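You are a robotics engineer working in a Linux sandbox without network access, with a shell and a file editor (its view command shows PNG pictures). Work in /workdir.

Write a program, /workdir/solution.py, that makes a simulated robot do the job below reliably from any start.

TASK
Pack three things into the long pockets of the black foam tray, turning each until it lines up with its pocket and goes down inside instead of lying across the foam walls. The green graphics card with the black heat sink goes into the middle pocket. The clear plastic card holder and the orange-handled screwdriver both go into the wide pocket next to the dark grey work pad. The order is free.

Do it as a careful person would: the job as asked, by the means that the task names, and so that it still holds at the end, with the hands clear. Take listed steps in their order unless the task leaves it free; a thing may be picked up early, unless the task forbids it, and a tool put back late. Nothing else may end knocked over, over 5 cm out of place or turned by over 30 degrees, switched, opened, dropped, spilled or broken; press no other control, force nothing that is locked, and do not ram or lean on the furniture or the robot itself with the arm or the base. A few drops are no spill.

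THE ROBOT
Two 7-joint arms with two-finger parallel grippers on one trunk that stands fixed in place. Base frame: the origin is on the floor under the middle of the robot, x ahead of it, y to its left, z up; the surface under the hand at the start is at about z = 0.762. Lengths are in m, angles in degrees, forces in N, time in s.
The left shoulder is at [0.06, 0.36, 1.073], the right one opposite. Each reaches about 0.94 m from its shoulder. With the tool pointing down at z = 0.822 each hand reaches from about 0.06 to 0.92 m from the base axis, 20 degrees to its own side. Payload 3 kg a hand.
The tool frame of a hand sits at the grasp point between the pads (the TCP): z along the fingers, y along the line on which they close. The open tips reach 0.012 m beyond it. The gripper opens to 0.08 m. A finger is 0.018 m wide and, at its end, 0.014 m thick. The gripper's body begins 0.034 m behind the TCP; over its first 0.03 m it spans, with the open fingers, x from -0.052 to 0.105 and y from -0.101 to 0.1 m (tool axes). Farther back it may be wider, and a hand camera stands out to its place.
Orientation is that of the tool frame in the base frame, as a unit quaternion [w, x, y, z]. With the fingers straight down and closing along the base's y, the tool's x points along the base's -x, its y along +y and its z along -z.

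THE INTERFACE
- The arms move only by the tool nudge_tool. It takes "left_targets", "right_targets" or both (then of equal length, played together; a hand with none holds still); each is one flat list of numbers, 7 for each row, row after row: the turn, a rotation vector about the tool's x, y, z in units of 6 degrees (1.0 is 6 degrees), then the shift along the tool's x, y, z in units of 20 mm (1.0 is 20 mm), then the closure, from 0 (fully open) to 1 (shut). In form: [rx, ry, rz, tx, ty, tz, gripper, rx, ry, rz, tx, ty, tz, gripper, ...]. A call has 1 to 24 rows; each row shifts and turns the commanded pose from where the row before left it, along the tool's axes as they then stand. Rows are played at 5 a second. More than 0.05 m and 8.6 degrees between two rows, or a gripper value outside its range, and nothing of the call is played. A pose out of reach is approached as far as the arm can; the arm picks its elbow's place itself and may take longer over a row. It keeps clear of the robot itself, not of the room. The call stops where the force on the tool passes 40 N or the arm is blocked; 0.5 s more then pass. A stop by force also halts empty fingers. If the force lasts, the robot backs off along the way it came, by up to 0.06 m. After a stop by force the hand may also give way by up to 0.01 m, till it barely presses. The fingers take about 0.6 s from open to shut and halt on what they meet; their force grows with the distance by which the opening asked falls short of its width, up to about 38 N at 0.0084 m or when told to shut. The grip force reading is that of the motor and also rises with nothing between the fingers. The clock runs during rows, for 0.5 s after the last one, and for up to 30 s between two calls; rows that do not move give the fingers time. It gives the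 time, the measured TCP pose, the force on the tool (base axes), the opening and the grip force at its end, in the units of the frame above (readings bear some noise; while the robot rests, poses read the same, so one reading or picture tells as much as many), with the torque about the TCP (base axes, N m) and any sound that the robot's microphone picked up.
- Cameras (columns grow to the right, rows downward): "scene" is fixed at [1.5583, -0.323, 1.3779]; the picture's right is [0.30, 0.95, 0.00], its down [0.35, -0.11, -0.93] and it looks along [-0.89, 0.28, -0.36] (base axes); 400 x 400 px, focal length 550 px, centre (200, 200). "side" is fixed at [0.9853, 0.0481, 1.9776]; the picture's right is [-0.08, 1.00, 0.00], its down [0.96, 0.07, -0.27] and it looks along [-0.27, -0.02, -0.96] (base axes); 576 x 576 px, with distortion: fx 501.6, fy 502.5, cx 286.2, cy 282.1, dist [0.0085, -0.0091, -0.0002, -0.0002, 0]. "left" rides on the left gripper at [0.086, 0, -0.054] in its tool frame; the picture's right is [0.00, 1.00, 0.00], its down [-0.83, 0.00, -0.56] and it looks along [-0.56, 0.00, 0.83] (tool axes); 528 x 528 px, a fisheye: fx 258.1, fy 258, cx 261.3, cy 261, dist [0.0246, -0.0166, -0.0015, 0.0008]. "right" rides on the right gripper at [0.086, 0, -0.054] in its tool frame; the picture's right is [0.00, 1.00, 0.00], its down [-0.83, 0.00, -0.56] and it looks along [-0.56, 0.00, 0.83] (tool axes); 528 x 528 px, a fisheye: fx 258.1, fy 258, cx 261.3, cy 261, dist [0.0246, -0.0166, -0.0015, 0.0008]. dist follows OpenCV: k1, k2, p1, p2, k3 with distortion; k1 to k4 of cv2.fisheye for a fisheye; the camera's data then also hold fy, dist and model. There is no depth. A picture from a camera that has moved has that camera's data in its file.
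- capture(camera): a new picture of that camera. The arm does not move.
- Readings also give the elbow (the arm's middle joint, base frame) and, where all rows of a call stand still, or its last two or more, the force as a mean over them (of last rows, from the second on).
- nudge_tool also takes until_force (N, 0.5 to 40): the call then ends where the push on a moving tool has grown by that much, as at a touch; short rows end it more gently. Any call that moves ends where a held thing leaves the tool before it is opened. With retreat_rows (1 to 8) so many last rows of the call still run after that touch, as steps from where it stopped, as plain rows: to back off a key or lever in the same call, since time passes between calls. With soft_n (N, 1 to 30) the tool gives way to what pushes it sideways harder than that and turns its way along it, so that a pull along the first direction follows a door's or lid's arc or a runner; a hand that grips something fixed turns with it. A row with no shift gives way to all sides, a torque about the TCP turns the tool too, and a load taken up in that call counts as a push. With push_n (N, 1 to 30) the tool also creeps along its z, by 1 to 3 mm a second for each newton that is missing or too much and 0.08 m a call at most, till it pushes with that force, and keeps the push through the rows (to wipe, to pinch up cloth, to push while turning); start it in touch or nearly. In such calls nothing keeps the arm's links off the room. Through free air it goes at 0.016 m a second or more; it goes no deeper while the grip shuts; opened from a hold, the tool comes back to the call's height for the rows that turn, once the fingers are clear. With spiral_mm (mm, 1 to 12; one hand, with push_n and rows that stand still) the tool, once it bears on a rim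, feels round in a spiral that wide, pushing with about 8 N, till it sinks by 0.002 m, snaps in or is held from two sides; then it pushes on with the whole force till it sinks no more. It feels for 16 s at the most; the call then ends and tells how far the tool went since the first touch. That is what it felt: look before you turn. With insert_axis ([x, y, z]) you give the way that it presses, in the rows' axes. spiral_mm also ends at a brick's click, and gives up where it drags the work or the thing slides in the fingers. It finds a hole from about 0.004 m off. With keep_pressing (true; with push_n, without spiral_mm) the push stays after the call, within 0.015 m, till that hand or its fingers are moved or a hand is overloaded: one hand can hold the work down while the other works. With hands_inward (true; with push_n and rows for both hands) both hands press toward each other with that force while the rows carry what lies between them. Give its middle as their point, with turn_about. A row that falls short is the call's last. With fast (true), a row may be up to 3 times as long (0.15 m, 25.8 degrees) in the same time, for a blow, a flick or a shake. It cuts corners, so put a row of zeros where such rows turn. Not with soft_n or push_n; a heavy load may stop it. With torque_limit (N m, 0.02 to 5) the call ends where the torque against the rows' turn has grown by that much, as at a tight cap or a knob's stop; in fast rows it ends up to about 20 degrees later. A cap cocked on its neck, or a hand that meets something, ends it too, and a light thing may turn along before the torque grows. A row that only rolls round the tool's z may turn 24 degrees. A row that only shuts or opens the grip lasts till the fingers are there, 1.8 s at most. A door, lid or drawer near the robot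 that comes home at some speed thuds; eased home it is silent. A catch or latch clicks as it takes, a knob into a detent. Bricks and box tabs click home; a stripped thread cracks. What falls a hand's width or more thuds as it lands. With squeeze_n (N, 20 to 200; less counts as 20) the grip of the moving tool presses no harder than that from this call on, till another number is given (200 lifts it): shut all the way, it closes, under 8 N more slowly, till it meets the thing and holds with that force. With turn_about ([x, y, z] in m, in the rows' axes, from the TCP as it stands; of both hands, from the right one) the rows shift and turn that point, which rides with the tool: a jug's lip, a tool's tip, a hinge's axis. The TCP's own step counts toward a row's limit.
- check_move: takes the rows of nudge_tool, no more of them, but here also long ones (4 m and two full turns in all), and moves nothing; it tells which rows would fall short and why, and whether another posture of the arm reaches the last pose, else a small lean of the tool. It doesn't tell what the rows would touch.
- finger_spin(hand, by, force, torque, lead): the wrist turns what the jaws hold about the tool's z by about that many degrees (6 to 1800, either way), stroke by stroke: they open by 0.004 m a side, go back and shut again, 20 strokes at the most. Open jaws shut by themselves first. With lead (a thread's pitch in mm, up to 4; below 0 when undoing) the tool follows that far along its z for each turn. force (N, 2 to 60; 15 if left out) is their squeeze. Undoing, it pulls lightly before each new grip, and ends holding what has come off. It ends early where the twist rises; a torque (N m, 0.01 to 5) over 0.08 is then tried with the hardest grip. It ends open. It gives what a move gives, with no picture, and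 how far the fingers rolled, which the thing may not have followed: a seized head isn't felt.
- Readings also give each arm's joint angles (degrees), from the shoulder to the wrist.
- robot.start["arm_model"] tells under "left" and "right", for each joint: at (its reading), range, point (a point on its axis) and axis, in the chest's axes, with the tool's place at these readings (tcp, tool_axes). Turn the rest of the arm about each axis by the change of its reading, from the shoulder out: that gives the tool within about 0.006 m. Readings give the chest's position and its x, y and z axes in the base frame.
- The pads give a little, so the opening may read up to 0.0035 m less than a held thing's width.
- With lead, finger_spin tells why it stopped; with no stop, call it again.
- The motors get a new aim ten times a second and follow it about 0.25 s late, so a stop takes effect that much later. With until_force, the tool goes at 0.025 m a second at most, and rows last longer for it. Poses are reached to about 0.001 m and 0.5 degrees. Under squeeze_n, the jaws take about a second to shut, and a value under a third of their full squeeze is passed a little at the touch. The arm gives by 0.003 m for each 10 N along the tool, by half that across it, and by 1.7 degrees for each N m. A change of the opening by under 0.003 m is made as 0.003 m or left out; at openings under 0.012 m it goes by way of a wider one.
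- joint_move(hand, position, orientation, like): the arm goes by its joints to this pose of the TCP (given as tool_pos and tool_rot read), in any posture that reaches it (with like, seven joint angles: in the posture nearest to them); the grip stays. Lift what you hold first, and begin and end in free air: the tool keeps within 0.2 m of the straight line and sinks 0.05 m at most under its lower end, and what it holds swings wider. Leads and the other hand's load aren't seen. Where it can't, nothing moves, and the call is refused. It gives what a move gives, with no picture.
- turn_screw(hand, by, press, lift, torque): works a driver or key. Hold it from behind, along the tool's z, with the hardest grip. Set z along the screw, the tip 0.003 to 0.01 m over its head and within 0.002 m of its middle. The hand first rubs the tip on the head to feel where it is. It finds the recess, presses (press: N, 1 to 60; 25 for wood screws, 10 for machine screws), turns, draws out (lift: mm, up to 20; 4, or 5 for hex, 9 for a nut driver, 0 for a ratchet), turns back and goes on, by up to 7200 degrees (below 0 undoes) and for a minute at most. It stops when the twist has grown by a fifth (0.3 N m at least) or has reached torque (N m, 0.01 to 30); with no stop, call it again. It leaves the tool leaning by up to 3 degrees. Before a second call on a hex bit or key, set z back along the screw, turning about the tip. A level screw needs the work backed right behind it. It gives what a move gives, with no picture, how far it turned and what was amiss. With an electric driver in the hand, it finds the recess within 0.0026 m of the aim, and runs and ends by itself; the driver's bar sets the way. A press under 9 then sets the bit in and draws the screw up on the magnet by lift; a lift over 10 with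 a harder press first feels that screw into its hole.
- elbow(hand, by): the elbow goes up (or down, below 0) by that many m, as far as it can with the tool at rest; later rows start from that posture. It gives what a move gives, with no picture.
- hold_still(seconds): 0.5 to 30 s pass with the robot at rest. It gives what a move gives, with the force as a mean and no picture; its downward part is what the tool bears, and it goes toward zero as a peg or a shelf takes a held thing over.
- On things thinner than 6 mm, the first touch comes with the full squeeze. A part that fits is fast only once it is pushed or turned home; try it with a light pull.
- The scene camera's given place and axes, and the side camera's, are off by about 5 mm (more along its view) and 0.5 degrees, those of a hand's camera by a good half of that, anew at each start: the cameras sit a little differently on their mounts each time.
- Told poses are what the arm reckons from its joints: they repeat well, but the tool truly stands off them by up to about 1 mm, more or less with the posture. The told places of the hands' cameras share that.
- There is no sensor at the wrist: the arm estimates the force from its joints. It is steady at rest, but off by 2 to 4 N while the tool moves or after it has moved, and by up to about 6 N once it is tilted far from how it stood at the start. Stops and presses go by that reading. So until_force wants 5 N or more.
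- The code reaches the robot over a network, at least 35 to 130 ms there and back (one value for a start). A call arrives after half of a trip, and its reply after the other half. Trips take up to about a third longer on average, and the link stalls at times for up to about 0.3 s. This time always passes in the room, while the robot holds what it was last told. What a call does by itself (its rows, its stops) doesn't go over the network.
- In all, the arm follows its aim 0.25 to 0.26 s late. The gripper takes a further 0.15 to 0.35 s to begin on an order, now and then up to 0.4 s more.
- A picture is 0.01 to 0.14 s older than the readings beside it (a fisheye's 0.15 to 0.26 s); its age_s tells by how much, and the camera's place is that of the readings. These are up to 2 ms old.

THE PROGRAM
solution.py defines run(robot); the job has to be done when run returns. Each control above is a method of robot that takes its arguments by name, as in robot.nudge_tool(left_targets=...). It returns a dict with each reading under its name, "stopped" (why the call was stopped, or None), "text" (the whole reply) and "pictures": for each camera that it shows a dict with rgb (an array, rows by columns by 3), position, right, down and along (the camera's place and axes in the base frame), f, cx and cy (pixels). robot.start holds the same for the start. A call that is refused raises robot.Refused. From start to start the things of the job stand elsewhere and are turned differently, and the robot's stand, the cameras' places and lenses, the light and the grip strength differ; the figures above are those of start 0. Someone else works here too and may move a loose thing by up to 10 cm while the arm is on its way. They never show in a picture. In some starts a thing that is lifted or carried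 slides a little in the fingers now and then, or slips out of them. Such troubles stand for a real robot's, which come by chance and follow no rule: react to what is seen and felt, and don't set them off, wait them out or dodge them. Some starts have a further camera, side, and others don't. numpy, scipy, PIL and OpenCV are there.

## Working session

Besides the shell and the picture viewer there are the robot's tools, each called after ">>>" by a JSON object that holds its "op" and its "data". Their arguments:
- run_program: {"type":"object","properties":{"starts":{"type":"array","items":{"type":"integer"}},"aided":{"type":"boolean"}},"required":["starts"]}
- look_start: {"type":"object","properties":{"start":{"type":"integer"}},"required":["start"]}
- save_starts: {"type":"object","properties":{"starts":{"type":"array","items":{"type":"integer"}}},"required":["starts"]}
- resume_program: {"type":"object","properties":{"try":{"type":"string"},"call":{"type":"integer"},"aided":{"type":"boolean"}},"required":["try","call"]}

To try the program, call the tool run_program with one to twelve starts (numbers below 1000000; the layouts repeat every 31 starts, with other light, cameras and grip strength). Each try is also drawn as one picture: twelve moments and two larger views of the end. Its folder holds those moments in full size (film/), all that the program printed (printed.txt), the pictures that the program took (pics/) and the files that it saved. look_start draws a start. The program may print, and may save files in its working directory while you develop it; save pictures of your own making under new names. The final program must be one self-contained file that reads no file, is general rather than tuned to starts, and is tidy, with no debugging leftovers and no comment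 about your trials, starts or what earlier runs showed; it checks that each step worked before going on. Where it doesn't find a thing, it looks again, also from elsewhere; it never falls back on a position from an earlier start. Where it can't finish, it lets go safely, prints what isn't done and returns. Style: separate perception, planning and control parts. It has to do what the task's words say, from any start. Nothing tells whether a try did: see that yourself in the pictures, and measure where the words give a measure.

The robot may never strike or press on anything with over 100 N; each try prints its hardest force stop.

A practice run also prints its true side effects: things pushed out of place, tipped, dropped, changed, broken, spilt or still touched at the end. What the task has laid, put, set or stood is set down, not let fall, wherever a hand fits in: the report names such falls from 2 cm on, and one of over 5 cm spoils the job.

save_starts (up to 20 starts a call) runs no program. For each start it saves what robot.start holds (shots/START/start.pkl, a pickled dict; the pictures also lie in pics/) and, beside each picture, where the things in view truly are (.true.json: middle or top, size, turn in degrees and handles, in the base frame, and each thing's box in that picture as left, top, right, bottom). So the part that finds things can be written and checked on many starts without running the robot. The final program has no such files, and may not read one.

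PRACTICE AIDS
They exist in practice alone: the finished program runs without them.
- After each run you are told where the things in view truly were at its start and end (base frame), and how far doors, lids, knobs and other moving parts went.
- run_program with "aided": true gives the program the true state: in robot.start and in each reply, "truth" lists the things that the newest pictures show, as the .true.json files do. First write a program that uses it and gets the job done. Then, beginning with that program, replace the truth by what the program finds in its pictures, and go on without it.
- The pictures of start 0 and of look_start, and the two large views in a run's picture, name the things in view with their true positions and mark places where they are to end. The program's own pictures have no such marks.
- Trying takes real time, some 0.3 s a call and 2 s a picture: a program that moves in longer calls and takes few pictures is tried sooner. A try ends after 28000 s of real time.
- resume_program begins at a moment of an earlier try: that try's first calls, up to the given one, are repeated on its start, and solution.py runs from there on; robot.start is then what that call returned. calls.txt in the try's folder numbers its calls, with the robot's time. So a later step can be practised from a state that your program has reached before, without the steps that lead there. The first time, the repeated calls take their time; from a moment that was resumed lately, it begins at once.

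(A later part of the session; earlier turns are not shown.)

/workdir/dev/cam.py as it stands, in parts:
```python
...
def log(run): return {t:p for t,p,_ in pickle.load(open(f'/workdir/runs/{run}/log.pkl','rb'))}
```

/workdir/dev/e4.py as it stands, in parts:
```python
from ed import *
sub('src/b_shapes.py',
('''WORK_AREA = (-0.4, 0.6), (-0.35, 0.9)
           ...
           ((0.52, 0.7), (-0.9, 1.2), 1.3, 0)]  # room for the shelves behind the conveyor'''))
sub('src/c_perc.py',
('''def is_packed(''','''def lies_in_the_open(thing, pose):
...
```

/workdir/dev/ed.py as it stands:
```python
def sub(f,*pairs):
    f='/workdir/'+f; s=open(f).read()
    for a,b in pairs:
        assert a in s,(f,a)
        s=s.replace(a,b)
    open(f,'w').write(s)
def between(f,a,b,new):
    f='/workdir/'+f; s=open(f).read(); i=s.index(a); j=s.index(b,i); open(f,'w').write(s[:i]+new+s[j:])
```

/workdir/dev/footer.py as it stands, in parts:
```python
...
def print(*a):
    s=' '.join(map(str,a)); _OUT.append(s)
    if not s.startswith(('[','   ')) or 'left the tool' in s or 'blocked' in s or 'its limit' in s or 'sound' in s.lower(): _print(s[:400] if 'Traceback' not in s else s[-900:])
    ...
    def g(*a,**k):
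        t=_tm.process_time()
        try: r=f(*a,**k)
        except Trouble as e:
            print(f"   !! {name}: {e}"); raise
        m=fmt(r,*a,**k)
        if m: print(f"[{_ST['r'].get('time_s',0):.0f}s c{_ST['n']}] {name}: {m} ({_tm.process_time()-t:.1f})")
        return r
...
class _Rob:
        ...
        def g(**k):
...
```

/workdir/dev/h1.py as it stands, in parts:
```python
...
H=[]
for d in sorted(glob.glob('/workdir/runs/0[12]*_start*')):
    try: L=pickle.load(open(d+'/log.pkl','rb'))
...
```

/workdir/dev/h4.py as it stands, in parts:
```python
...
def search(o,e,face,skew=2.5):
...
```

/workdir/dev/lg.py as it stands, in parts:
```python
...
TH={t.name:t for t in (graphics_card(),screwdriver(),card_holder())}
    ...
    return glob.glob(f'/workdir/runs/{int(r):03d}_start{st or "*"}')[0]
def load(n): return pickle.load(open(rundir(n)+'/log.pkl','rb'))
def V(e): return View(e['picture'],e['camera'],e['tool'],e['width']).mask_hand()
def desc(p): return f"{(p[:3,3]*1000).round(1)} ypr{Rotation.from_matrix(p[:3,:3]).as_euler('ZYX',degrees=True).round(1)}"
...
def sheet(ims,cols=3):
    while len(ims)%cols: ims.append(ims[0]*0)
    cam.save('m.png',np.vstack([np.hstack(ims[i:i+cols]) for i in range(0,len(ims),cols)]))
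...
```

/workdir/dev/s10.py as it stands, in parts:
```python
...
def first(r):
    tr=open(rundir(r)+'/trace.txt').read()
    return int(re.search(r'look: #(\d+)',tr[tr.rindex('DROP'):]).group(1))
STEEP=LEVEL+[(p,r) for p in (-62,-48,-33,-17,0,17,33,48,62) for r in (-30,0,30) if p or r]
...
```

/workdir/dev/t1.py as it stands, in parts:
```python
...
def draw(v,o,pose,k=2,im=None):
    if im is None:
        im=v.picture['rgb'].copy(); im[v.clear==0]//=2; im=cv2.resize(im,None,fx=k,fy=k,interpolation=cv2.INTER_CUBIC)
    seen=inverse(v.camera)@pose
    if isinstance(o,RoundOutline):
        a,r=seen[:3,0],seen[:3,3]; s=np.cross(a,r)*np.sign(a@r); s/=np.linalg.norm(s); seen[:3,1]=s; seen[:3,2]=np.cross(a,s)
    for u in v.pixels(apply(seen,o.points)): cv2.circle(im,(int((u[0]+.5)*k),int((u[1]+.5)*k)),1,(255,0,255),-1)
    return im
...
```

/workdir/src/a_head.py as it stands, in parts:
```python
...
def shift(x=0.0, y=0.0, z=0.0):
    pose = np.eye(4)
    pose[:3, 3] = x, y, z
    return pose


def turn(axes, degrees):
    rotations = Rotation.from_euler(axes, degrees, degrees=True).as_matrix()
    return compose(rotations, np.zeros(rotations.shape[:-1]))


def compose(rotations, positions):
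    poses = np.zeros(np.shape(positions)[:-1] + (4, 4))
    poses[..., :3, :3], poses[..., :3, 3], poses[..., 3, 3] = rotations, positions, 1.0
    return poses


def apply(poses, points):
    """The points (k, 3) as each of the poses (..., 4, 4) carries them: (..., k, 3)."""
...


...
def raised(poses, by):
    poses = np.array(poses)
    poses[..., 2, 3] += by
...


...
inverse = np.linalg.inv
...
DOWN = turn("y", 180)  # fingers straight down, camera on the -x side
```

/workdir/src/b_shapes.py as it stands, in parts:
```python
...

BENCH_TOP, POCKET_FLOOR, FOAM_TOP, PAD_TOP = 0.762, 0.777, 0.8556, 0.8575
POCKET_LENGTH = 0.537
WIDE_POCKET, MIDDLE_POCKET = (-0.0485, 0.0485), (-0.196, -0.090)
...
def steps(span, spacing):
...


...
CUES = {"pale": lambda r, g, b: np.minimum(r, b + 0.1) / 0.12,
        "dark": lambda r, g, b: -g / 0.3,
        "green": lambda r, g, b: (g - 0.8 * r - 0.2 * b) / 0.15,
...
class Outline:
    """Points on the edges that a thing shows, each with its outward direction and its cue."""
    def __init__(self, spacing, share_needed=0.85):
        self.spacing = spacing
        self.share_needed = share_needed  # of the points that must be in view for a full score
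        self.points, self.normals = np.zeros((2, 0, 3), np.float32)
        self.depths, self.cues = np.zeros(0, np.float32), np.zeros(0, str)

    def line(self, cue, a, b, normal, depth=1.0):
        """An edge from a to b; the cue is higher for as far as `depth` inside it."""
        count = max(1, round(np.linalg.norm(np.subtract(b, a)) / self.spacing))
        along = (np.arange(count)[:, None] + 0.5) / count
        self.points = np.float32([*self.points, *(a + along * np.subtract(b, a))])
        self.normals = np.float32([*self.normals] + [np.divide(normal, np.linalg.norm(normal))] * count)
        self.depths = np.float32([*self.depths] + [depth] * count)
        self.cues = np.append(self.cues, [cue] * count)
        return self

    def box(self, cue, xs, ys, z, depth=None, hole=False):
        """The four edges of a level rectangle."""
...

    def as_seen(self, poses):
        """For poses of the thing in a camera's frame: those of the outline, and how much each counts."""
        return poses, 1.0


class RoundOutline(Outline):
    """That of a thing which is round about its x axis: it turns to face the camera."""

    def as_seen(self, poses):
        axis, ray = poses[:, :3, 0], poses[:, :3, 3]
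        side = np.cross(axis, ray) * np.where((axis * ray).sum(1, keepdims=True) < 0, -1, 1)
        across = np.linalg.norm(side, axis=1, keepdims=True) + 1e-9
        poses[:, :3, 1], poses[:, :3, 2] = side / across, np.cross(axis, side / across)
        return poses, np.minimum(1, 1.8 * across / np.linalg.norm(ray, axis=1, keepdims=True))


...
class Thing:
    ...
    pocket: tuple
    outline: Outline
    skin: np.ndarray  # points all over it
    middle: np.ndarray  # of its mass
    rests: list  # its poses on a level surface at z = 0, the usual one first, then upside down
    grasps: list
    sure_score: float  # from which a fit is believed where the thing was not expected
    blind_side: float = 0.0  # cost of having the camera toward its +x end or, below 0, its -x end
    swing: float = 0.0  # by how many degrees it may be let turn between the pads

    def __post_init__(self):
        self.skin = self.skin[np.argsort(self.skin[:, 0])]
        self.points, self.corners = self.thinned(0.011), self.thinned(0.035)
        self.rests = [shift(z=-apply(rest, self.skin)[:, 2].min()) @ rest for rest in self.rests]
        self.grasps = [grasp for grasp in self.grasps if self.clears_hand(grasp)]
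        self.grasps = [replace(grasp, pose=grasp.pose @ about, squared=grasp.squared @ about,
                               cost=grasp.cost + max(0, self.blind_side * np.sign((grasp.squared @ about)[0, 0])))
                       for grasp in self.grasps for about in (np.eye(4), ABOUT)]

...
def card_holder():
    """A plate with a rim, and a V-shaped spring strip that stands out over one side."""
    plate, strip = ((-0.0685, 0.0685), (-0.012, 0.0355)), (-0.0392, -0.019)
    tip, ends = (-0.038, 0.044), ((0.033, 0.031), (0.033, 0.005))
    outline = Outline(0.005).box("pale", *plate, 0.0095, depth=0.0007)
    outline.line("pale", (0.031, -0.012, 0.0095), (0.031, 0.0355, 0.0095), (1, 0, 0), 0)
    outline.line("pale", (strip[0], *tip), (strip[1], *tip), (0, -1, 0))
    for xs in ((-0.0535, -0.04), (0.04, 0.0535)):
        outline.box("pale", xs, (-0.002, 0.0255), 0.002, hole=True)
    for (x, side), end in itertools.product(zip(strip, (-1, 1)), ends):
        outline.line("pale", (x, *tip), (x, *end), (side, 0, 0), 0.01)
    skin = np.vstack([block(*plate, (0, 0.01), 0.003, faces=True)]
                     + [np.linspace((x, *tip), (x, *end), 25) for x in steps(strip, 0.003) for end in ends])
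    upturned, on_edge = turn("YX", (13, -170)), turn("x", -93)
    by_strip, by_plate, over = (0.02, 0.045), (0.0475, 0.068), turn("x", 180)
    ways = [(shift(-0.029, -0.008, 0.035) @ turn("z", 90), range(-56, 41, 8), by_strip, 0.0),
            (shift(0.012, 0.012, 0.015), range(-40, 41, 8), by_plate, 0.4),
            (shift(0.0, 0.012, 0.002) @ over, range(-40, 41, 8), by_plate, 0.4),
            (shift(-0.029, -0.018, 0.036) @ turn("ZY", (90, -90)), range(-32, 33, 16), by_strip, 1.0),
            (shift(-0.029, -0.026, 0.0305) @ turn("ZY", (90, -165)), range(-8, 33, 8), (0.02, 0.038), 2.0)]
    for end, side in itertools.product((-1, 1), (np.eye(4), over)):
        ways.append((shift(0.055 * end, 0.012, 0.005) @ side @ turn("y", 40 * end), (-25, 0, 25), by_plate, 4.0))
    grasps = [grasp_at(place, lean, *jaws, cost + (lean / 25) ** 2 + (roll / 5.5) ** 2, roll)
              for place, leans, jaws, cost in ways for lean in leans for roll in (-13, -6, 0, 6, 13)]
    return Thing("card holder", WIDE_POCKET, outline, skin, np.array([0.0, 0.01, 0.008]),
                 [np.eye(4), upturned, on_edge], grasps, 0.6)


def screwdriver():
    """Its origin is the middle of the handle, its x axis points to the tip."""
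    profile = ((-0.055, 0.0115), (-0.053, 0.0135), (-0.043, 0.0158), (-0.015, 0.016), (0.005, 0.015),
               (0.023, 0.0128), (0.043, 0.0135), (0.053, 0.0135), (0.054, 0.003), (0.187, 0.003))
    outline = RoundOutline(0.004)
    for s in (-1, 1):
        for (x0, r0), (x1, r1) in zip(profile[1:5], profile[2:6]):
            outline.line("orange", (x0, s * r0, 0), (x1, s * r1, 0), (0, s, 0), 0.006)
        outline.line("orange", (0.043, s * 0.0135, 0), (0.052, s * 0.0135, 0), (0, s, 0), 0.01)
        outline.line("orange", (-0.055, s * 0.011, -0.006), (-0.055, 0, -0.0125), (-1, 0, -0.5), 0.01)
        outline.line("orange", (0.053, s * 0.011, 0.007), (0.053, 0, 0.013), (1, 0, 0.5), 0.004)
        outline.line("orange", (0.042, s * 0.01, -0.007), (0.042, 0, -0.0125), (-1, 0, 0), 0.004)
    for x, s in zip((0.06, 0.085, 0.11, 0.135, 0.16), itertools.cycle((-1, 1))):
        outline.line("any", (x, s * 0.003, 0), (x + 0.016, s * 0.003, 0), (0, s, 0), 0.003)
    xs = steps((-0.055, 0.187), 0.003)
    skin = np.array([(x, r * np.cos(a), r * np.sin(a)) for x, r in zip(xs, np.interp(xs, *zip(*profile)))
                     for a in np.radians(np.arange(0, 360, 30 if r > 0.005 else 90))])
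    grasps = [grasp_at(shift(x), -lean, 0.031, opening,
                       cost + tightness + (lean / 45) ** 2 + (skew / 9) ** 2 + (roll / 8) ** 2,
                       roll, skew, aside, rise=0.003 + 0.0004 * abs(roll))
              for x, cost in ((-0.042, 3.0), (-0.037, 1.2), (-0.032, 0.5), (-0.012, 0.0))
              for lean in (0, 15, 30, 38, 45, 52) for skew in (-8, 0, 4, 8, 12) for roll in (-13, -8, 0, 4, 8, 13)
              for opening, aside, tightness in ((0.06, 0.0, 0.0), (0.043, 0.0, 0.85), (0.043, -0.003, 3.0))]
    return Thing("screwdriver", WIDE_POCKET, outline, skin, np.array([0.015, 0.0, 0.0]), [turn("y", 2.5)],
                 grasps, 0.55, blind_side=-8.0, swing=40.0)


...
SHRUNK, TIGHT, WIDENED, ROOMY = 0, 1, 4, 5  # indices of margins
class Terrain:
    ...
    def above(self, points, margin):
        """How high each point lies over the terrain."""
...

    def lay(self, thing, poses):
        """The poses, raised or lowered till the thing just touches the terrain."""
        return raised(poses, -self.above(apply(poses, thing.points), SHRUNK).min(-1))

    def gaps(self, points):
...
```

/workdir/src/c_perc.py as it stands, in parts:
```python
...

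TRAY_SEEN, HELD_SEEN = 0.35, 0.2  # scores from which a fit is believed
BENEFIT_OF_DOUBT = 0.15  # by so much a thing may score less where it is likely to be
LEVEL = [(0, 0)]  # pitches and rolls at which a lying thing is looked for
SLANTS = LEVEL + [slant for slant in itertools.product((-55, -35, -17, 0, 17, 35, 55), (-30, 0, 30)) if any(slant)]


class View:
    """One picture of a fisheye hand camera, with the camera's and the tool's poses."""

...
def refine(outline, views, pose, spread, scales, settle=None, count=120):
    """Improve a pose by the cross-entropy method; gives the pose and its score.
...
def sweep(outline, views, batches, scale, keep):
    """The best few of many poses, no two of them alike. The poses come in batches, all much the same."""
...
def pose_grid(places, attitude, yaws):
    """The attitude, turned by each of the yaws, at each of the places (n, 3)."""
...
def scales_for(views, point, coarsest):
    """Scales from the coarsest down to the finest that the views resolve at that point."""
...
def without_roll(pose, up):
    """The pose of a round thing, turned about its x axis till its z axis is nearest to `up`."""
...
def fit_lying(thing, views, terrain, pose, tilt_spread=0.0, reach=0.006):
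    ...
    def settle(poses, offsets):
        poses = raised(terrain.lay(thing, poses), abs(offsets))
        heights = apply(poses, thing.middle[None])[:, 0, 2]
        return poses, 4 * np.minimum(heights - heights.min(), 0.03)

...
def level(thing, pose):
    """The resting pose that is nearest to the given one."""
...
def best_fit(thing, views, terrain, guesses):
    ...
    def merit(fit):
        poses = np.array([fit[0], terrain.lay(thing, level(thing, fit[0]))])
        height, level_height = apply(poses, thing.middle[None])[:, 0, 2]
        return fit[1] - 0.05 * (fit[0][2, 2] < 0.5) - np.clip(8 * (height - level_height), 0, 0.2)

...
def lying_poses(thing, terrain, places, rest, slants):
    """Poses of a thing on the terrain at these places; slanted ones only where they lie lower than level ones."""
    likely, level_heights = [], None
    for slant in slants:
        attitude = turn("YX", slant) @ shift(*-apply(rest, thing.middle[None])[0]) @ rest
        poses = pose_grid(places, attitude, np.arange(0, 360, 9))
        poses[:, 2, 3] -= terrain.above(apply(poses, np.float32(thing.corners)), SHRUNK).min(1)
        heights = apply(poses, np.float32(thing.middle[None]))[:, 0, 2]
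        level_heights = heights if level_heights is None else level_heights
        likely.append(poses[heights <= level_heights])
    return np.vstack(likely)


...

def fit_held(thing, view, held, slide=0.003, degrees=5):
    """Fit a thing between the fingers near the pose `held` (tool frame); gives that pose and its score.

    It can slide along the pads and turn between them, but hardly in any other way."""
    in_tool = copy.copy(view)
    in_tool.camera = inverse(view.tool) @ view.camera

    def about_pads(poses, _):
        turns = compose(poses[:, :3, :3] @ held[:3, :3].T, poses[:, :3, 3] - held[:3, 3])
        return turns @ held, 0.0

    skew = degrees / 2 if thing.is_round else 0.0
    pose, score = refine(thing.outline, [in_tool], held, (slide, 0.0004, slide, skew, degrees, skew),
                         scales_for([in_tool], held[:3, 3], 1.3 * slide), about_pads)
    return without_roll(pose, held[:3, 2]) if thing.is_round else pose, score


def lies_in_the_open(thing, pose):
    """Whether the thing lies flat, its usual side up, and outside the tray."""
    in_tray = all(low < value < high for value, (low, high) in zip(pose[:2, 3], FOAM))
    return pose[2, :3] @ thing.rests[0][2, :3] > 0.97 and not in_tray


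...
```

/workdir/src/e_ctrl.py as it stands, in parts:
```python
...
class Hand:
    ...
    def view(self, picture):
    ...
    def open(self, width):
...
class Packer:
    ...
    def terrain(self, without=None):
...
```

```bash
cd /workdir; rm -rf src_bak6; cp -r src src_bak6; cat dev/ed.py; cd dev; cat > e1.py <<'E'
from ed import *
sub('src/b_shapes.py',
('''BENCH_TOP, POCKET_FLOOR, FOAM_TOP, PAD_TOP = 0.762, 0.777, 0.8556, 0.8575
''','''BENCH_TOP, POCKET_FLOOR, FOAM_TOP = 0.762, 0.777, 0.8556
PAD_UNDERSIDE, PAD_TOP = 0.835, 0.8575  # the work pad is a slab that stands out over the pallet
'''),
('''        "dark": lambda''','''        "clear": lambda r, g, b: ((r + b) / 2 - 0.7 * g) / 0.05,
        "dark": lambda'''),
('''        self.points, self.normals = np.zeros((2, 0, 3), np.float32)
''','''        self.points, self.normals, self.tangents = np.zeros((3, 0, 3), np.float32)
'''),
('''        self.depths = np.float32([*self.depths] + [depth] * count)
''','''        self.tangents = np.float32([*self.tangents] + [np.subtract(b, a)] * count)
        self.depths = np.float32([*self.depths] + [depth] * count)
'''),
('''    def as_seen(self, poses):
        """For poses''','''    def from_close_by(self, eye):
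        """The outline for an eye near this point: its normals square to the rays, hidden points no flaw."""
        outline = copy.copy(self)
        across = np.cross(self.tangents, self.points - eye)
        across *= np.sign((across * self.normals).sum(1, keepdims=True))
        outline.normals = np.float32(across / (np.linalg.norm(across, axis=1, keepdims=True) + 1e-12))
        outline.share_needed = 0
        return outline

    def as_seen(self, poses):
        """For poses'''),
('''it turns to face the camera."""

''','''it turns to face the camera."""

    def from_close_by(self, eye):
        return self

'''),
('''    swing: float = 0.0  # by how many degrees it may be let turn between the pads
''','''    swing: float = 0.0  # by how many degrees it may be let turn between the pads
    held_outline: Outline = None  # if it shows other edges from between the fingers
'''),
('''    outline = Outline(0.005).box("pale", *plate, 0.0095, depth=0.0007)
    outline.line("pale", (0.031, -0.012, 0.0095), (0.031, 0.0355, 0.0095), (1, 0, 0), 0)
    outline.line("pale", (strip[0], *tip), (strip[1], *tip), (0, -1, 0))
    for xs in ((-0.0535, -0.04), (0.04, 0.0535)):
        outline.box("pale", xs, (-0.002, 0.0255), 0.002, hole=True)
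    for (x, side), end in itertools.product(zip(strip, (-1, 1)), ends):
        outline.line("pale", (x, *tip), (x, *end), (side, 0, 0), 0.01)
''','''    outline = Outline(0.005).box("pale", *plate, 0.0095, depth=0.0007)
    outline.line("pale", (0.031, -0.012, 0.0095), (0.031, 0.0355, 0.0095), (1, 0, 0), 0)
    held_outline = Outline(0.005)  # the rim and the ribs show as fine lines then, and the walls' feet show too
    for y, side in zip(plate[1], (-1, 1)):
        held_outline.box("clear", (-0.0673, 0.0688), (-0.0113, 0.0348), 0.0095, depth=0, hole=side < 0)
        held_outline.line("clear", (-0.0673, y, 0.0015), (0.0688, y, 0.0015), (0, side, -1), 0.01)
        for x in (-0.031, 0.0305):
            held_outline.line("clear", (x, -0.0113, 0.0095), (x, 0.0348, 0.0095), (side, 0, 0), 0)
    for edges, cue in ((outline, "pale"), (held_outline, "clear")):
        edges.line(cue, (strip[0], *tip), (strip[1], *tip), (0, -1, 0))
        for xs in ((-0.0535, -0.04), (0.04, 0.0535)):
            edges.box(cue, xs, (-0.002, 0.0255), 0.002, hole=True)
        for (x, side), end in itertools.product(zip(strip, (-1, 1)), ends):
            edges.line(cue, (x, *tip), (x, *end), (side, 0, 0), 0.01)
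'''),
('''[np.eye(4), upturned, on_edge], grasps, 0.6)''','''[np.eye(4), upturned, on_edge], grasps, 0.6, held_outline=held_outline)'''),
('''    def lay(self, thing, poses):
        """The poses, raised or lowered till the thing just touches the terrain."""
        return raised(poses, -self.above(apply(poses, thing.points), SHRUNK).min(-1))
''','''    def lay(self, poses, points):
        """The poses, raised or lowered till the points just touch the terrain; low ones may reach under the pad."""
        points = apply(poses, points)
        heights, tops = points[..., 2], points[..., 2] - self.above(points, SHRUNK)
        on_pad = abs(tops - PAD_TOP) < self.UNIT
        rise = (np.where(on_pad, POCKET_FLOOR, tops) - heights).max(-1)
        fits_under = ~(on_pad & (heights + np.maximum(rise, 0)[..., None] > PAD_UNDERSIDE)).any(-1)
        return raised(poses, np.where(fits_under, rise, (tops - heights).max(-1)))
'''))
sub('src/c_perc.py',
('TRAY_SEEN, HELD_SEEN = 0.35, 0.2 ','TRAY_SEEN, HELD_SEEN = 0.35, 0.25 '),
('raised(terrain.lay(thing, poses), abs(offsets))','raised(terrain.lay(poses, thing.points), abs(offsets))'),
('terrain.lay(thing, level(thing, fit[0]))','terrain.lay(raised(level(thing, fit[0]), 0.1), thing.points)'),
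('''    likely, level_heights = [], None
    for slant in slants:
        attitude = turn("YX", slant) @ shift(*-apply(rest, thing.middle[None])[0]) @ rest
        poses = pose_grid(places, attitude, np.arange(0, 360, 9))
        poses[:, 2, 3] -= terrain.above(apply(poses, np.float32(thing.corners)), SHRUNK).min(1)
        heights = apply(poses, np.float32(thing.middle[None]))[:, 0, 2]
        level_heights = heights if level_heights is None else level_heights
        likely.append(poses[heights <= level_heights])
    return np.vstack(likely)
''','''    def laid(slant, start):
        attitude = shift(z=start) @ turn("YX", slant) @ shift(*-apply(rest, thing.middle[None])[0]) @ rest
        poses = terrain.lay(pose_grid(places, attitude, np.arange(0, 360, 9)), np.float32(thing.corners))
        return poses, apply(poses, np.float32(thing.middle[None]))[:, 0, 2]

    highest = laid((0, 0), 0.1)[1] + 0.0001 if len(slants) > 1 else np.inf
    return np.vstack([poses[heights <= highest] for poses, heights in (laid(slant, 0.0) for slant in slants)])
'''))
between('src/c_perc.py','def fit_held(','def lies_in_the_open','''def fit_held(thing, view, held):
    """Fit a thing between the fingers, where it had the pose `held` (tool frame); gives its pose and score.

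    It can slide along the pads and turn between them, but only a little in other ways."""
    in_tool = copy.copy(view)
    in_tool.camera = inverse(view.tool) @ view.camera
    outline = (thing.held_outline or thing.outline).from_close_by((inverse(held) @ in_tool.camera)[:3, 3])

    def fit(start, slide, degrees, skew):
        def about_pads(poses, _):
            return compose(poses[:, :3, :3] @ start[:3, :3].T, poses[:, :3, 3] - start[:3, 3]) @ start, 0.0

        return refine(outline, [in_tool], start, (slide, 0.0004, slide, skew, degrees, skew),
                      scales_for([in_tool], start[:3, 3], 1.5 * slide), about_pads)

    slides = np.array(list(itertools.product(steps((-0.021, 0.021), 0.003), steps((-0.009, 0.024), 0.003),
                                             range(-42, 43, 6), (-4, 0, 4))))
    slid = compose(turn("yx", slides[:, 2:])[:, :3, :3], np.insert(slides[:, :2], 1, 0, axis=1)) @ held
    fits = [fit(held, 0.0006, 1, 0.3)]
    fits += [fit(start, 0.002, 4, 2.5) for start in [held] + sweep(outline, [in_tool], [slid], 0.003, 5)]
    pose, score = max(fits, key=lambda found: found[1] - min(0.08, 20 * mean_shift(thing, held, found[0])))
    return without_roll(pose, held[:3, 2]) if thing.is_round else pose, score


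def mean_shift(thing, a, b):
    """How far the thing's points move, on average, between two poses."""
    return np.linalg.norm(apply(a, thing.corners) - apply(b, thing.corners), axis=1).mean()


''')
E
python e1.py; cat > h8.py <<'E'
from lg import *
H=[]
for d in sorted(glob.glob('/workdir/runs/0[12]*_start*')):
    try: L=pickle.load(open(d+'/log.pkl','rb'))
    except Exception: continue
    for i,e in enumerate(L):
        if e['gripped']:
            e=dict(e); e['id']=d.split('/')[-1].replace('_start','.')+f':{i}'
            if 'held' not in e: e['held']=('card holder',inverse(shift(-0.029,-0.008,0.035)@turn('z',90)@DOWN))
            H.append(e)
R={}
for e in H:
    th=TH[e['held'][0]]; t=time.time(); p,s=fit_held(th,V(e),e['held'][1]); d=mean_shift(th,p,e['held'][1]); R.setdefault(th.name,[]).append((s,d*1e3,time.time()-t)); e['new']=p
    if d>.004 or s<.36: print(e['id'],th.name,round(s,2),round(d*1e3,1),desc(p@inverse(e['held'][1])))
for n,r in R.items(): r=np.array(r); print(n,len(r),np.percentile(r[:,0],[0,5,50]),np.percentile(r[:,1],[50,90,99]),r[:,2].mean())
E
python h8.py
```

```text
def sub(f,*pairs):
    f='/workdir/'+f; s=open(f).read()
    for a,b in pairs:
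        assert a in s,(f,a)
        s=s.replace(a,b)
    open(f,'w').write(s)
def between(f,a,b,new):
    f='/workdir/'+f; s=open(f).read(); i=s.index(a); j=s.index(b,i); open(f,'w').write(s[:i]+new+s[j:])
016.1:19 card holder 0.55 8.8 [-2.6 -0.5  6.1] ypr[ 0.1  5.5 -3.1]
016.1:22 card holder 0.37 9.5 [-4.5 -0.7  4. ] ypr[ 0.7 -7.6 -2.2]
016.10:3 graphics card 0.66 7.9 [2.9 0.7 5.1] ypr[2.7 5.4 4.2]
016.10:6 screwdriver 0.6 5.6 [1.5 0.4 5.5] ypr[-0.   0.2 -0. ]
016.10:58 card holder 0.57 9.1 [-4.4  0.3 10.2] ypr[-1.3  2.6 -6.8]
016.10:59 card holder 0.54 10.7 [-5.4 -1.2 -1.7] ypr[-2.2 11.4 -6.4]
016.14:10 card holder 0.23 9.0 [ 7.6  0.9 -6.5] ypr[  1.  -12.3  -2.3]
016.21:7 screwdriver 0.64 12.7 [ 6.4 -0.3 10.2] ypr[ 0.9 -1.7 -0.5]
016.25:6 screwdriver 0.64 26.6 [14.7 -0.8 11.9] ypr[  0.3 -16.7  -0.5]
016.25:11 card holder 0.64 4.0 [-1.7 -0.3  3. ] ypr[ 0.3 -0.8  0.5]
016.26:11 card holder 0.51 4.7 [-3.7 -0.3  2.9] ypr[ 0.3 -0.3 -0.7]
016.7:18 card holder 0.42 5.1 [-1.8 -0.1  2.9] ypr[-0.3 -4.6 -0.5]
016.7:19 card holder 0.36 0.9 [ 0.6 -0.6  0. ] ypr[-0.7 -0.3 -0.2]
017.101:12 card holder 0.69 4.7 [-1.1  0.9  2. ] ypr[ 2.9 -1.4  3.7]
017.101:16 card holder 0.48 6.1 [-8.  -2.2 -0.3] ypr[-0.9  5.4 -1.7]
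017.109:6 screwdriver 0.62 21.6 [14.9  0.3  4.4] ypr[ -0.5 -14.7   0.4]
017.111:10 card holder 0.36 3.0 [-2.6 -0.2  1.9] ypr[ 0.3  1.2 -0.1]
018.116:10 card holder 0.43 12.1 [-2.9 -0.7  3.5] ypr[ 1.  17.  -3.2]
018.117:6 screwdriver 0.67 15.7 [ 9.3 -0.2  4.8] ypr[  0.2 -11.   -0.2]
018.118:7 screwdriver 0.7 24.8 [15.  -0.2  6.8] ypr[ -0.4 -18.2  -0.1]
018.120:6 screwdriver 0.59 19.2 [ 5.7  0.9 -5. ] ypr[  1.6 -17.    1.9]
018.120:7 screwdriver 0.62 19.5 [ 5.7  0.5 -8.1] ypr[  1.  -16.8   1.9]
018.135:3 graphics card 0.66 8.4 [4.3 0.8 4.4] ypr[2.5 5.1 5.6]
019.126:6 screwdriver 0.62 33.9 [18.1 -0.  17.2] ypr[ -0.1 -19.   -0.1]
019.127:24 card holder 0.58 4.6 [-5.1  0.8  2.9] ypr[0.2 3.6 0.1]
019.130:6 screwdriver 0.64 4.3 [-1.  -0.3  4.1] ypr[ 0.2  2.4 -0.2]
019.131:6 screwdriver 0.62 27.3 [15.5  0.3  9.4] ypr[ -1.3 -18.2   0.7]
020.143:6 screwdriver 0.66 10.6 [ 1.2  0.1 10. ] ypr[ 0.4 -1.  -0.3]
020.143:15 card holder 0.34 1.6 [-0.9 -0.5  1.3] ypr[-0.2  0.1  0. ]
020.143:18 card holder 0.34 11.8 [-0.2 -0.5  4.7] ypr[ 0.8 14.4 -1.8]
020.189:11 card holder 0.5 9.6 [-12.4  -1.2   2.6] ypr[ 0.6  7.7 -1. ]
020.189:14 card holder 0.49 17.3 [-4.  -0.1  6.1] ypr[ 1.5 23.4 -4.6]
020.189:17 card holder 0.36 24.4 [-24.    1.7  26. ] ypr[ 0.3 34.4  0.9]
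020.189:18 card holder 0.3 3.9 [-3.8 -0.6  1. ] ypr[-1.8  2.4 -2.1]
020.189:19 card holder 0.46 14.5 [-16.8   1.1   8.1] ypr[-0.4  8.  -0.5]
graphics card 108 [0.5  0.56 0.65] [0.53 1.02 7.45] 0.22601177515806975
screwdriver 108 [0.53 0.55 0.62] [ 0.65  4.72 27.27] 0.1484352504765546
card holder 179 [0.23 0.38 0.54] [ 1.47  3.41 15.15] 0.29059081370604106
```

```bash
cd /workdir/dev; cat > e2.py <<'E'
from ed import *
between('src/c_perc.py','def fit_held(','def lies_in_the_open','''def fit_held(thing, view, held):
    """Fit a thing between the fingers, where it had the pose `held` (tool frame); gives its pose and score.

    It can slide along the pads and turn between them, but only wobble a little in other ways."""
    in_tool = copy.copy(view)
    in_tool.camera = inverse(view.tool) @ view.camera
    outline = thing.outline
    if thing.held_outline:
        outline = thing.held_outline.from_close_by((inverse(held) @ in_tool.camera)[:3, 3])

    def fit(start, slide, degrees):
        def about_pads(poses, _):
            return compose(poses[:, :3, :3] @ start[:3, :3].T, poses[:, :3, 3] - start[:3, 3]) @ start, 0.0

        skew = min(degrees / 2, thing.wobble)
        return refine(outline, [in_tool], start, (slide, 0.0004, slide, skew, degrees, skew),
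                      scales_for([in_tool], start[:3, 3], 1.3 * slide), about_pads)

    fits = [fit(held, *leeway) for leeway in ((0.0006, 1), (0.003, 6), (0.006, 20))]
    if thing.held_outline:  # fine lines guide a fit only from near by
        fits += [fit(start, 0.002, 5) for start in sweep(outline, [in_tool], [SLIDES @ held], 0.002, 8)]
    pose, score = max(fits, key=lambda found: found[1] + 0.05 * (found is fits[0]))
    return without_roll(pose, held[:3, 2]) if thing.is_round else pose, score


''')
sub('src/c_perc.py',('''if any(slant)]
''','''if any(slant)]
# Ways in which a thing may have moved between the pads.
SLIDES = np.array([shift(x, 0, z) for x in steps((-0.02, 0.02), 0.002) for z in steps((-0.008, 0.024), 0.002)])
SLIDES = (SLIDES[:, None] @ turn("yx", list(itertools.product(range(-40, 41, 5), (-3.5, 0, 3.5))))).reshape(-1, 4, 4)
'''))
sub('src/b_shapes.py',('''    def from_close_by(self, eye):
        return self

''',''),
('''    held_outline: Outline = None  # if it shows other edges from between the fingers
''','''    wobble: float = 0.0  # by how many degrees it may sit askew between them
    held_outline: Outline = None  # the fine lines that a clear thing shows from between the fingers
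'''),
('grasps, 0.6, held_outline','grasps, 0.6, wobble=2.5, held_outline'),('swing=40.0)','swing=40.0, wobble=10.0)'),
('''Outline(0.005)  # the rim and the ribs show as fine lines then, and the walls' feet show too''','Outline(0.005)'),
('''    for y, side in zip(plate[1], (-1, 1)):
''','''    for y, side in zip(plate[1], (-1, 1)):  # both flanks of the rim and of two ribs, and the feet of the walls
'''))
E
python e2.py; cat > h8.py <<'E'
from lg import *
import re
def mean_shift(thing, a, b): return np.linalg.norm(apply(a, thing.corners) - apply(b, thing.corners), axis=1).mean()
R={}; ims=[]
for d in sorted(glob.glob('/workdir/runs/0[12]*_start*')):
    try: L=pickle.load(open(d+'/log.pkl','rb'))
    except Exception: continue
    T=open(d+'/trace.txt').read().split('\n'); g=None; prev={}
    for l in T:
        m=re.search(r'plan_transfer: \w+ cost \S+ grasp (\[.*?\]) ypr(\[.*?\])',l)
        if m: g=compose(Rotation.from_euler('ZYX',eval(m[2]),degrees=True).as_matrix(),np.array(eval(m[1]))/1e3)@DOWN
        m=re.search(r'look: #(\d+)',l)
        if m: prev[int(m[1])]=g
    held=None
    for i,e in enumerate(L):
        if not e['gripped']: held=None; continue
        th=TH[e['held'][0] if 'held' in e else 'card holder']
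        if th.name!='card holder': continue
        if held is None: held=inverse(min(th.grasps,key=lambda g:np.abs(g.pose-prev[i]).sum()).squared)
        t=time.time(); p,s=fit_held(th,V(e),held); dd=mean_shift(th,p,held); R.setdefault(th.name,[]).append((s,dd*1e3,time.time()-t))
        id=d.split('/')[-1].replace('_start','.')+f':{i}'
        if dd>.005 or s<.34:
            print(id,round(s,2),round(dd*1e3,1),desc(p@inverse(held)))
            im=draw(V(e),th.held_outline,e['tool']@p,2,cv2.resize(e['picture']['rgb'],None,fx=2,fy=2))[440:860,130:930].copy(); im=cv2.resize(im,None,fx=.62,fy=.62,interpolation=cv2.INTER_AREA); cv2.putText(im,f"{id} {s:.2f}",(5,20),0,.6,(255,255,0),1); ims.append(im)
        held=p
sheet(ims,4)
for n,r in R.items(): r=np.array(r); print(n,len(r),np.percentile(r[:,0],[0,5,50]),np.percentile(r[:,1],[50,90,99]),r[:,2].mean())
E
python h8.py
```

```text
016.1:19 0.54 7.0 [-1.9 -1.   5.6] ypr[ 0.3 -2.8 -3.5]
016.1:22 0.39 13.2 [-0.2 -0.5 14.3] ypr[  0.4 -16.4  -2. ]
016.10:58 0.57 6.6 [2.1 0.2 1.7] ypr[-1.2  1.7 -6.8]
016.14:10 0.31 14.8 [-2.2  0.   5.5] ypr[ 1.4 21.3 -0.7]
016.25:11 0.64 13.8 [-4.6  0.4 13.4] ypr[0.2 1.2 0.3]
016.26:11 0.51 8.4 [-5.5 -0.4  6.5] ypr[ 0.2 -0.2 -0.6]
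017.101:12 0.62 17.8 [ 3.  -0.2  5.5] ypr[  1.4 -24.4   4.1]
017.101:16 0.48 14.6 [-2.6 -1.1  4.1] ypr[-1.7 21.1 -1.8]
017.111:10 0.32 3.7 [-2.3 -0.4  2.4] ypr[-0.7  0.6 -1.5]
018.112:16 0.55 6.3 [-4.5  0.3  3.1] ypr[ 0.1 -1.7  0.2]
018.112:19 0.56 7.3 [-5.7  0.2  4.7] ypr[0.4 0.5 0.1]
018.116:10 0.43 12.1 [-3.  -0.7  3.6] ypr[ 1.  17.  -3.1]
020.142:12 0.38 9.8 [-7.1 -0.1  6.9] ypr[ 1.1 -0.2 -0.1]
020.143:18 0.34 11.7 [-0.  -0.7  4.5] ypr[ 0.6 14.1 -2. ]
020.189:11 0.51 14.0 [-2.3  0.1  3.2] ypr[ 0.7 20.7 -0.5]
020.189:14 0.49 17.2 [-3.8 -0.1  5.8] ypr[ 1.6 23.4 -4.6]
020.189:17 0.39 22.0 [-2.5  0.5 12.4] ypr[-0.6 27.7  0.2]
card holder 179 [0.31 0.39 0.54] [ 1.61  4.13 17.35] 0.47195160721933377
```

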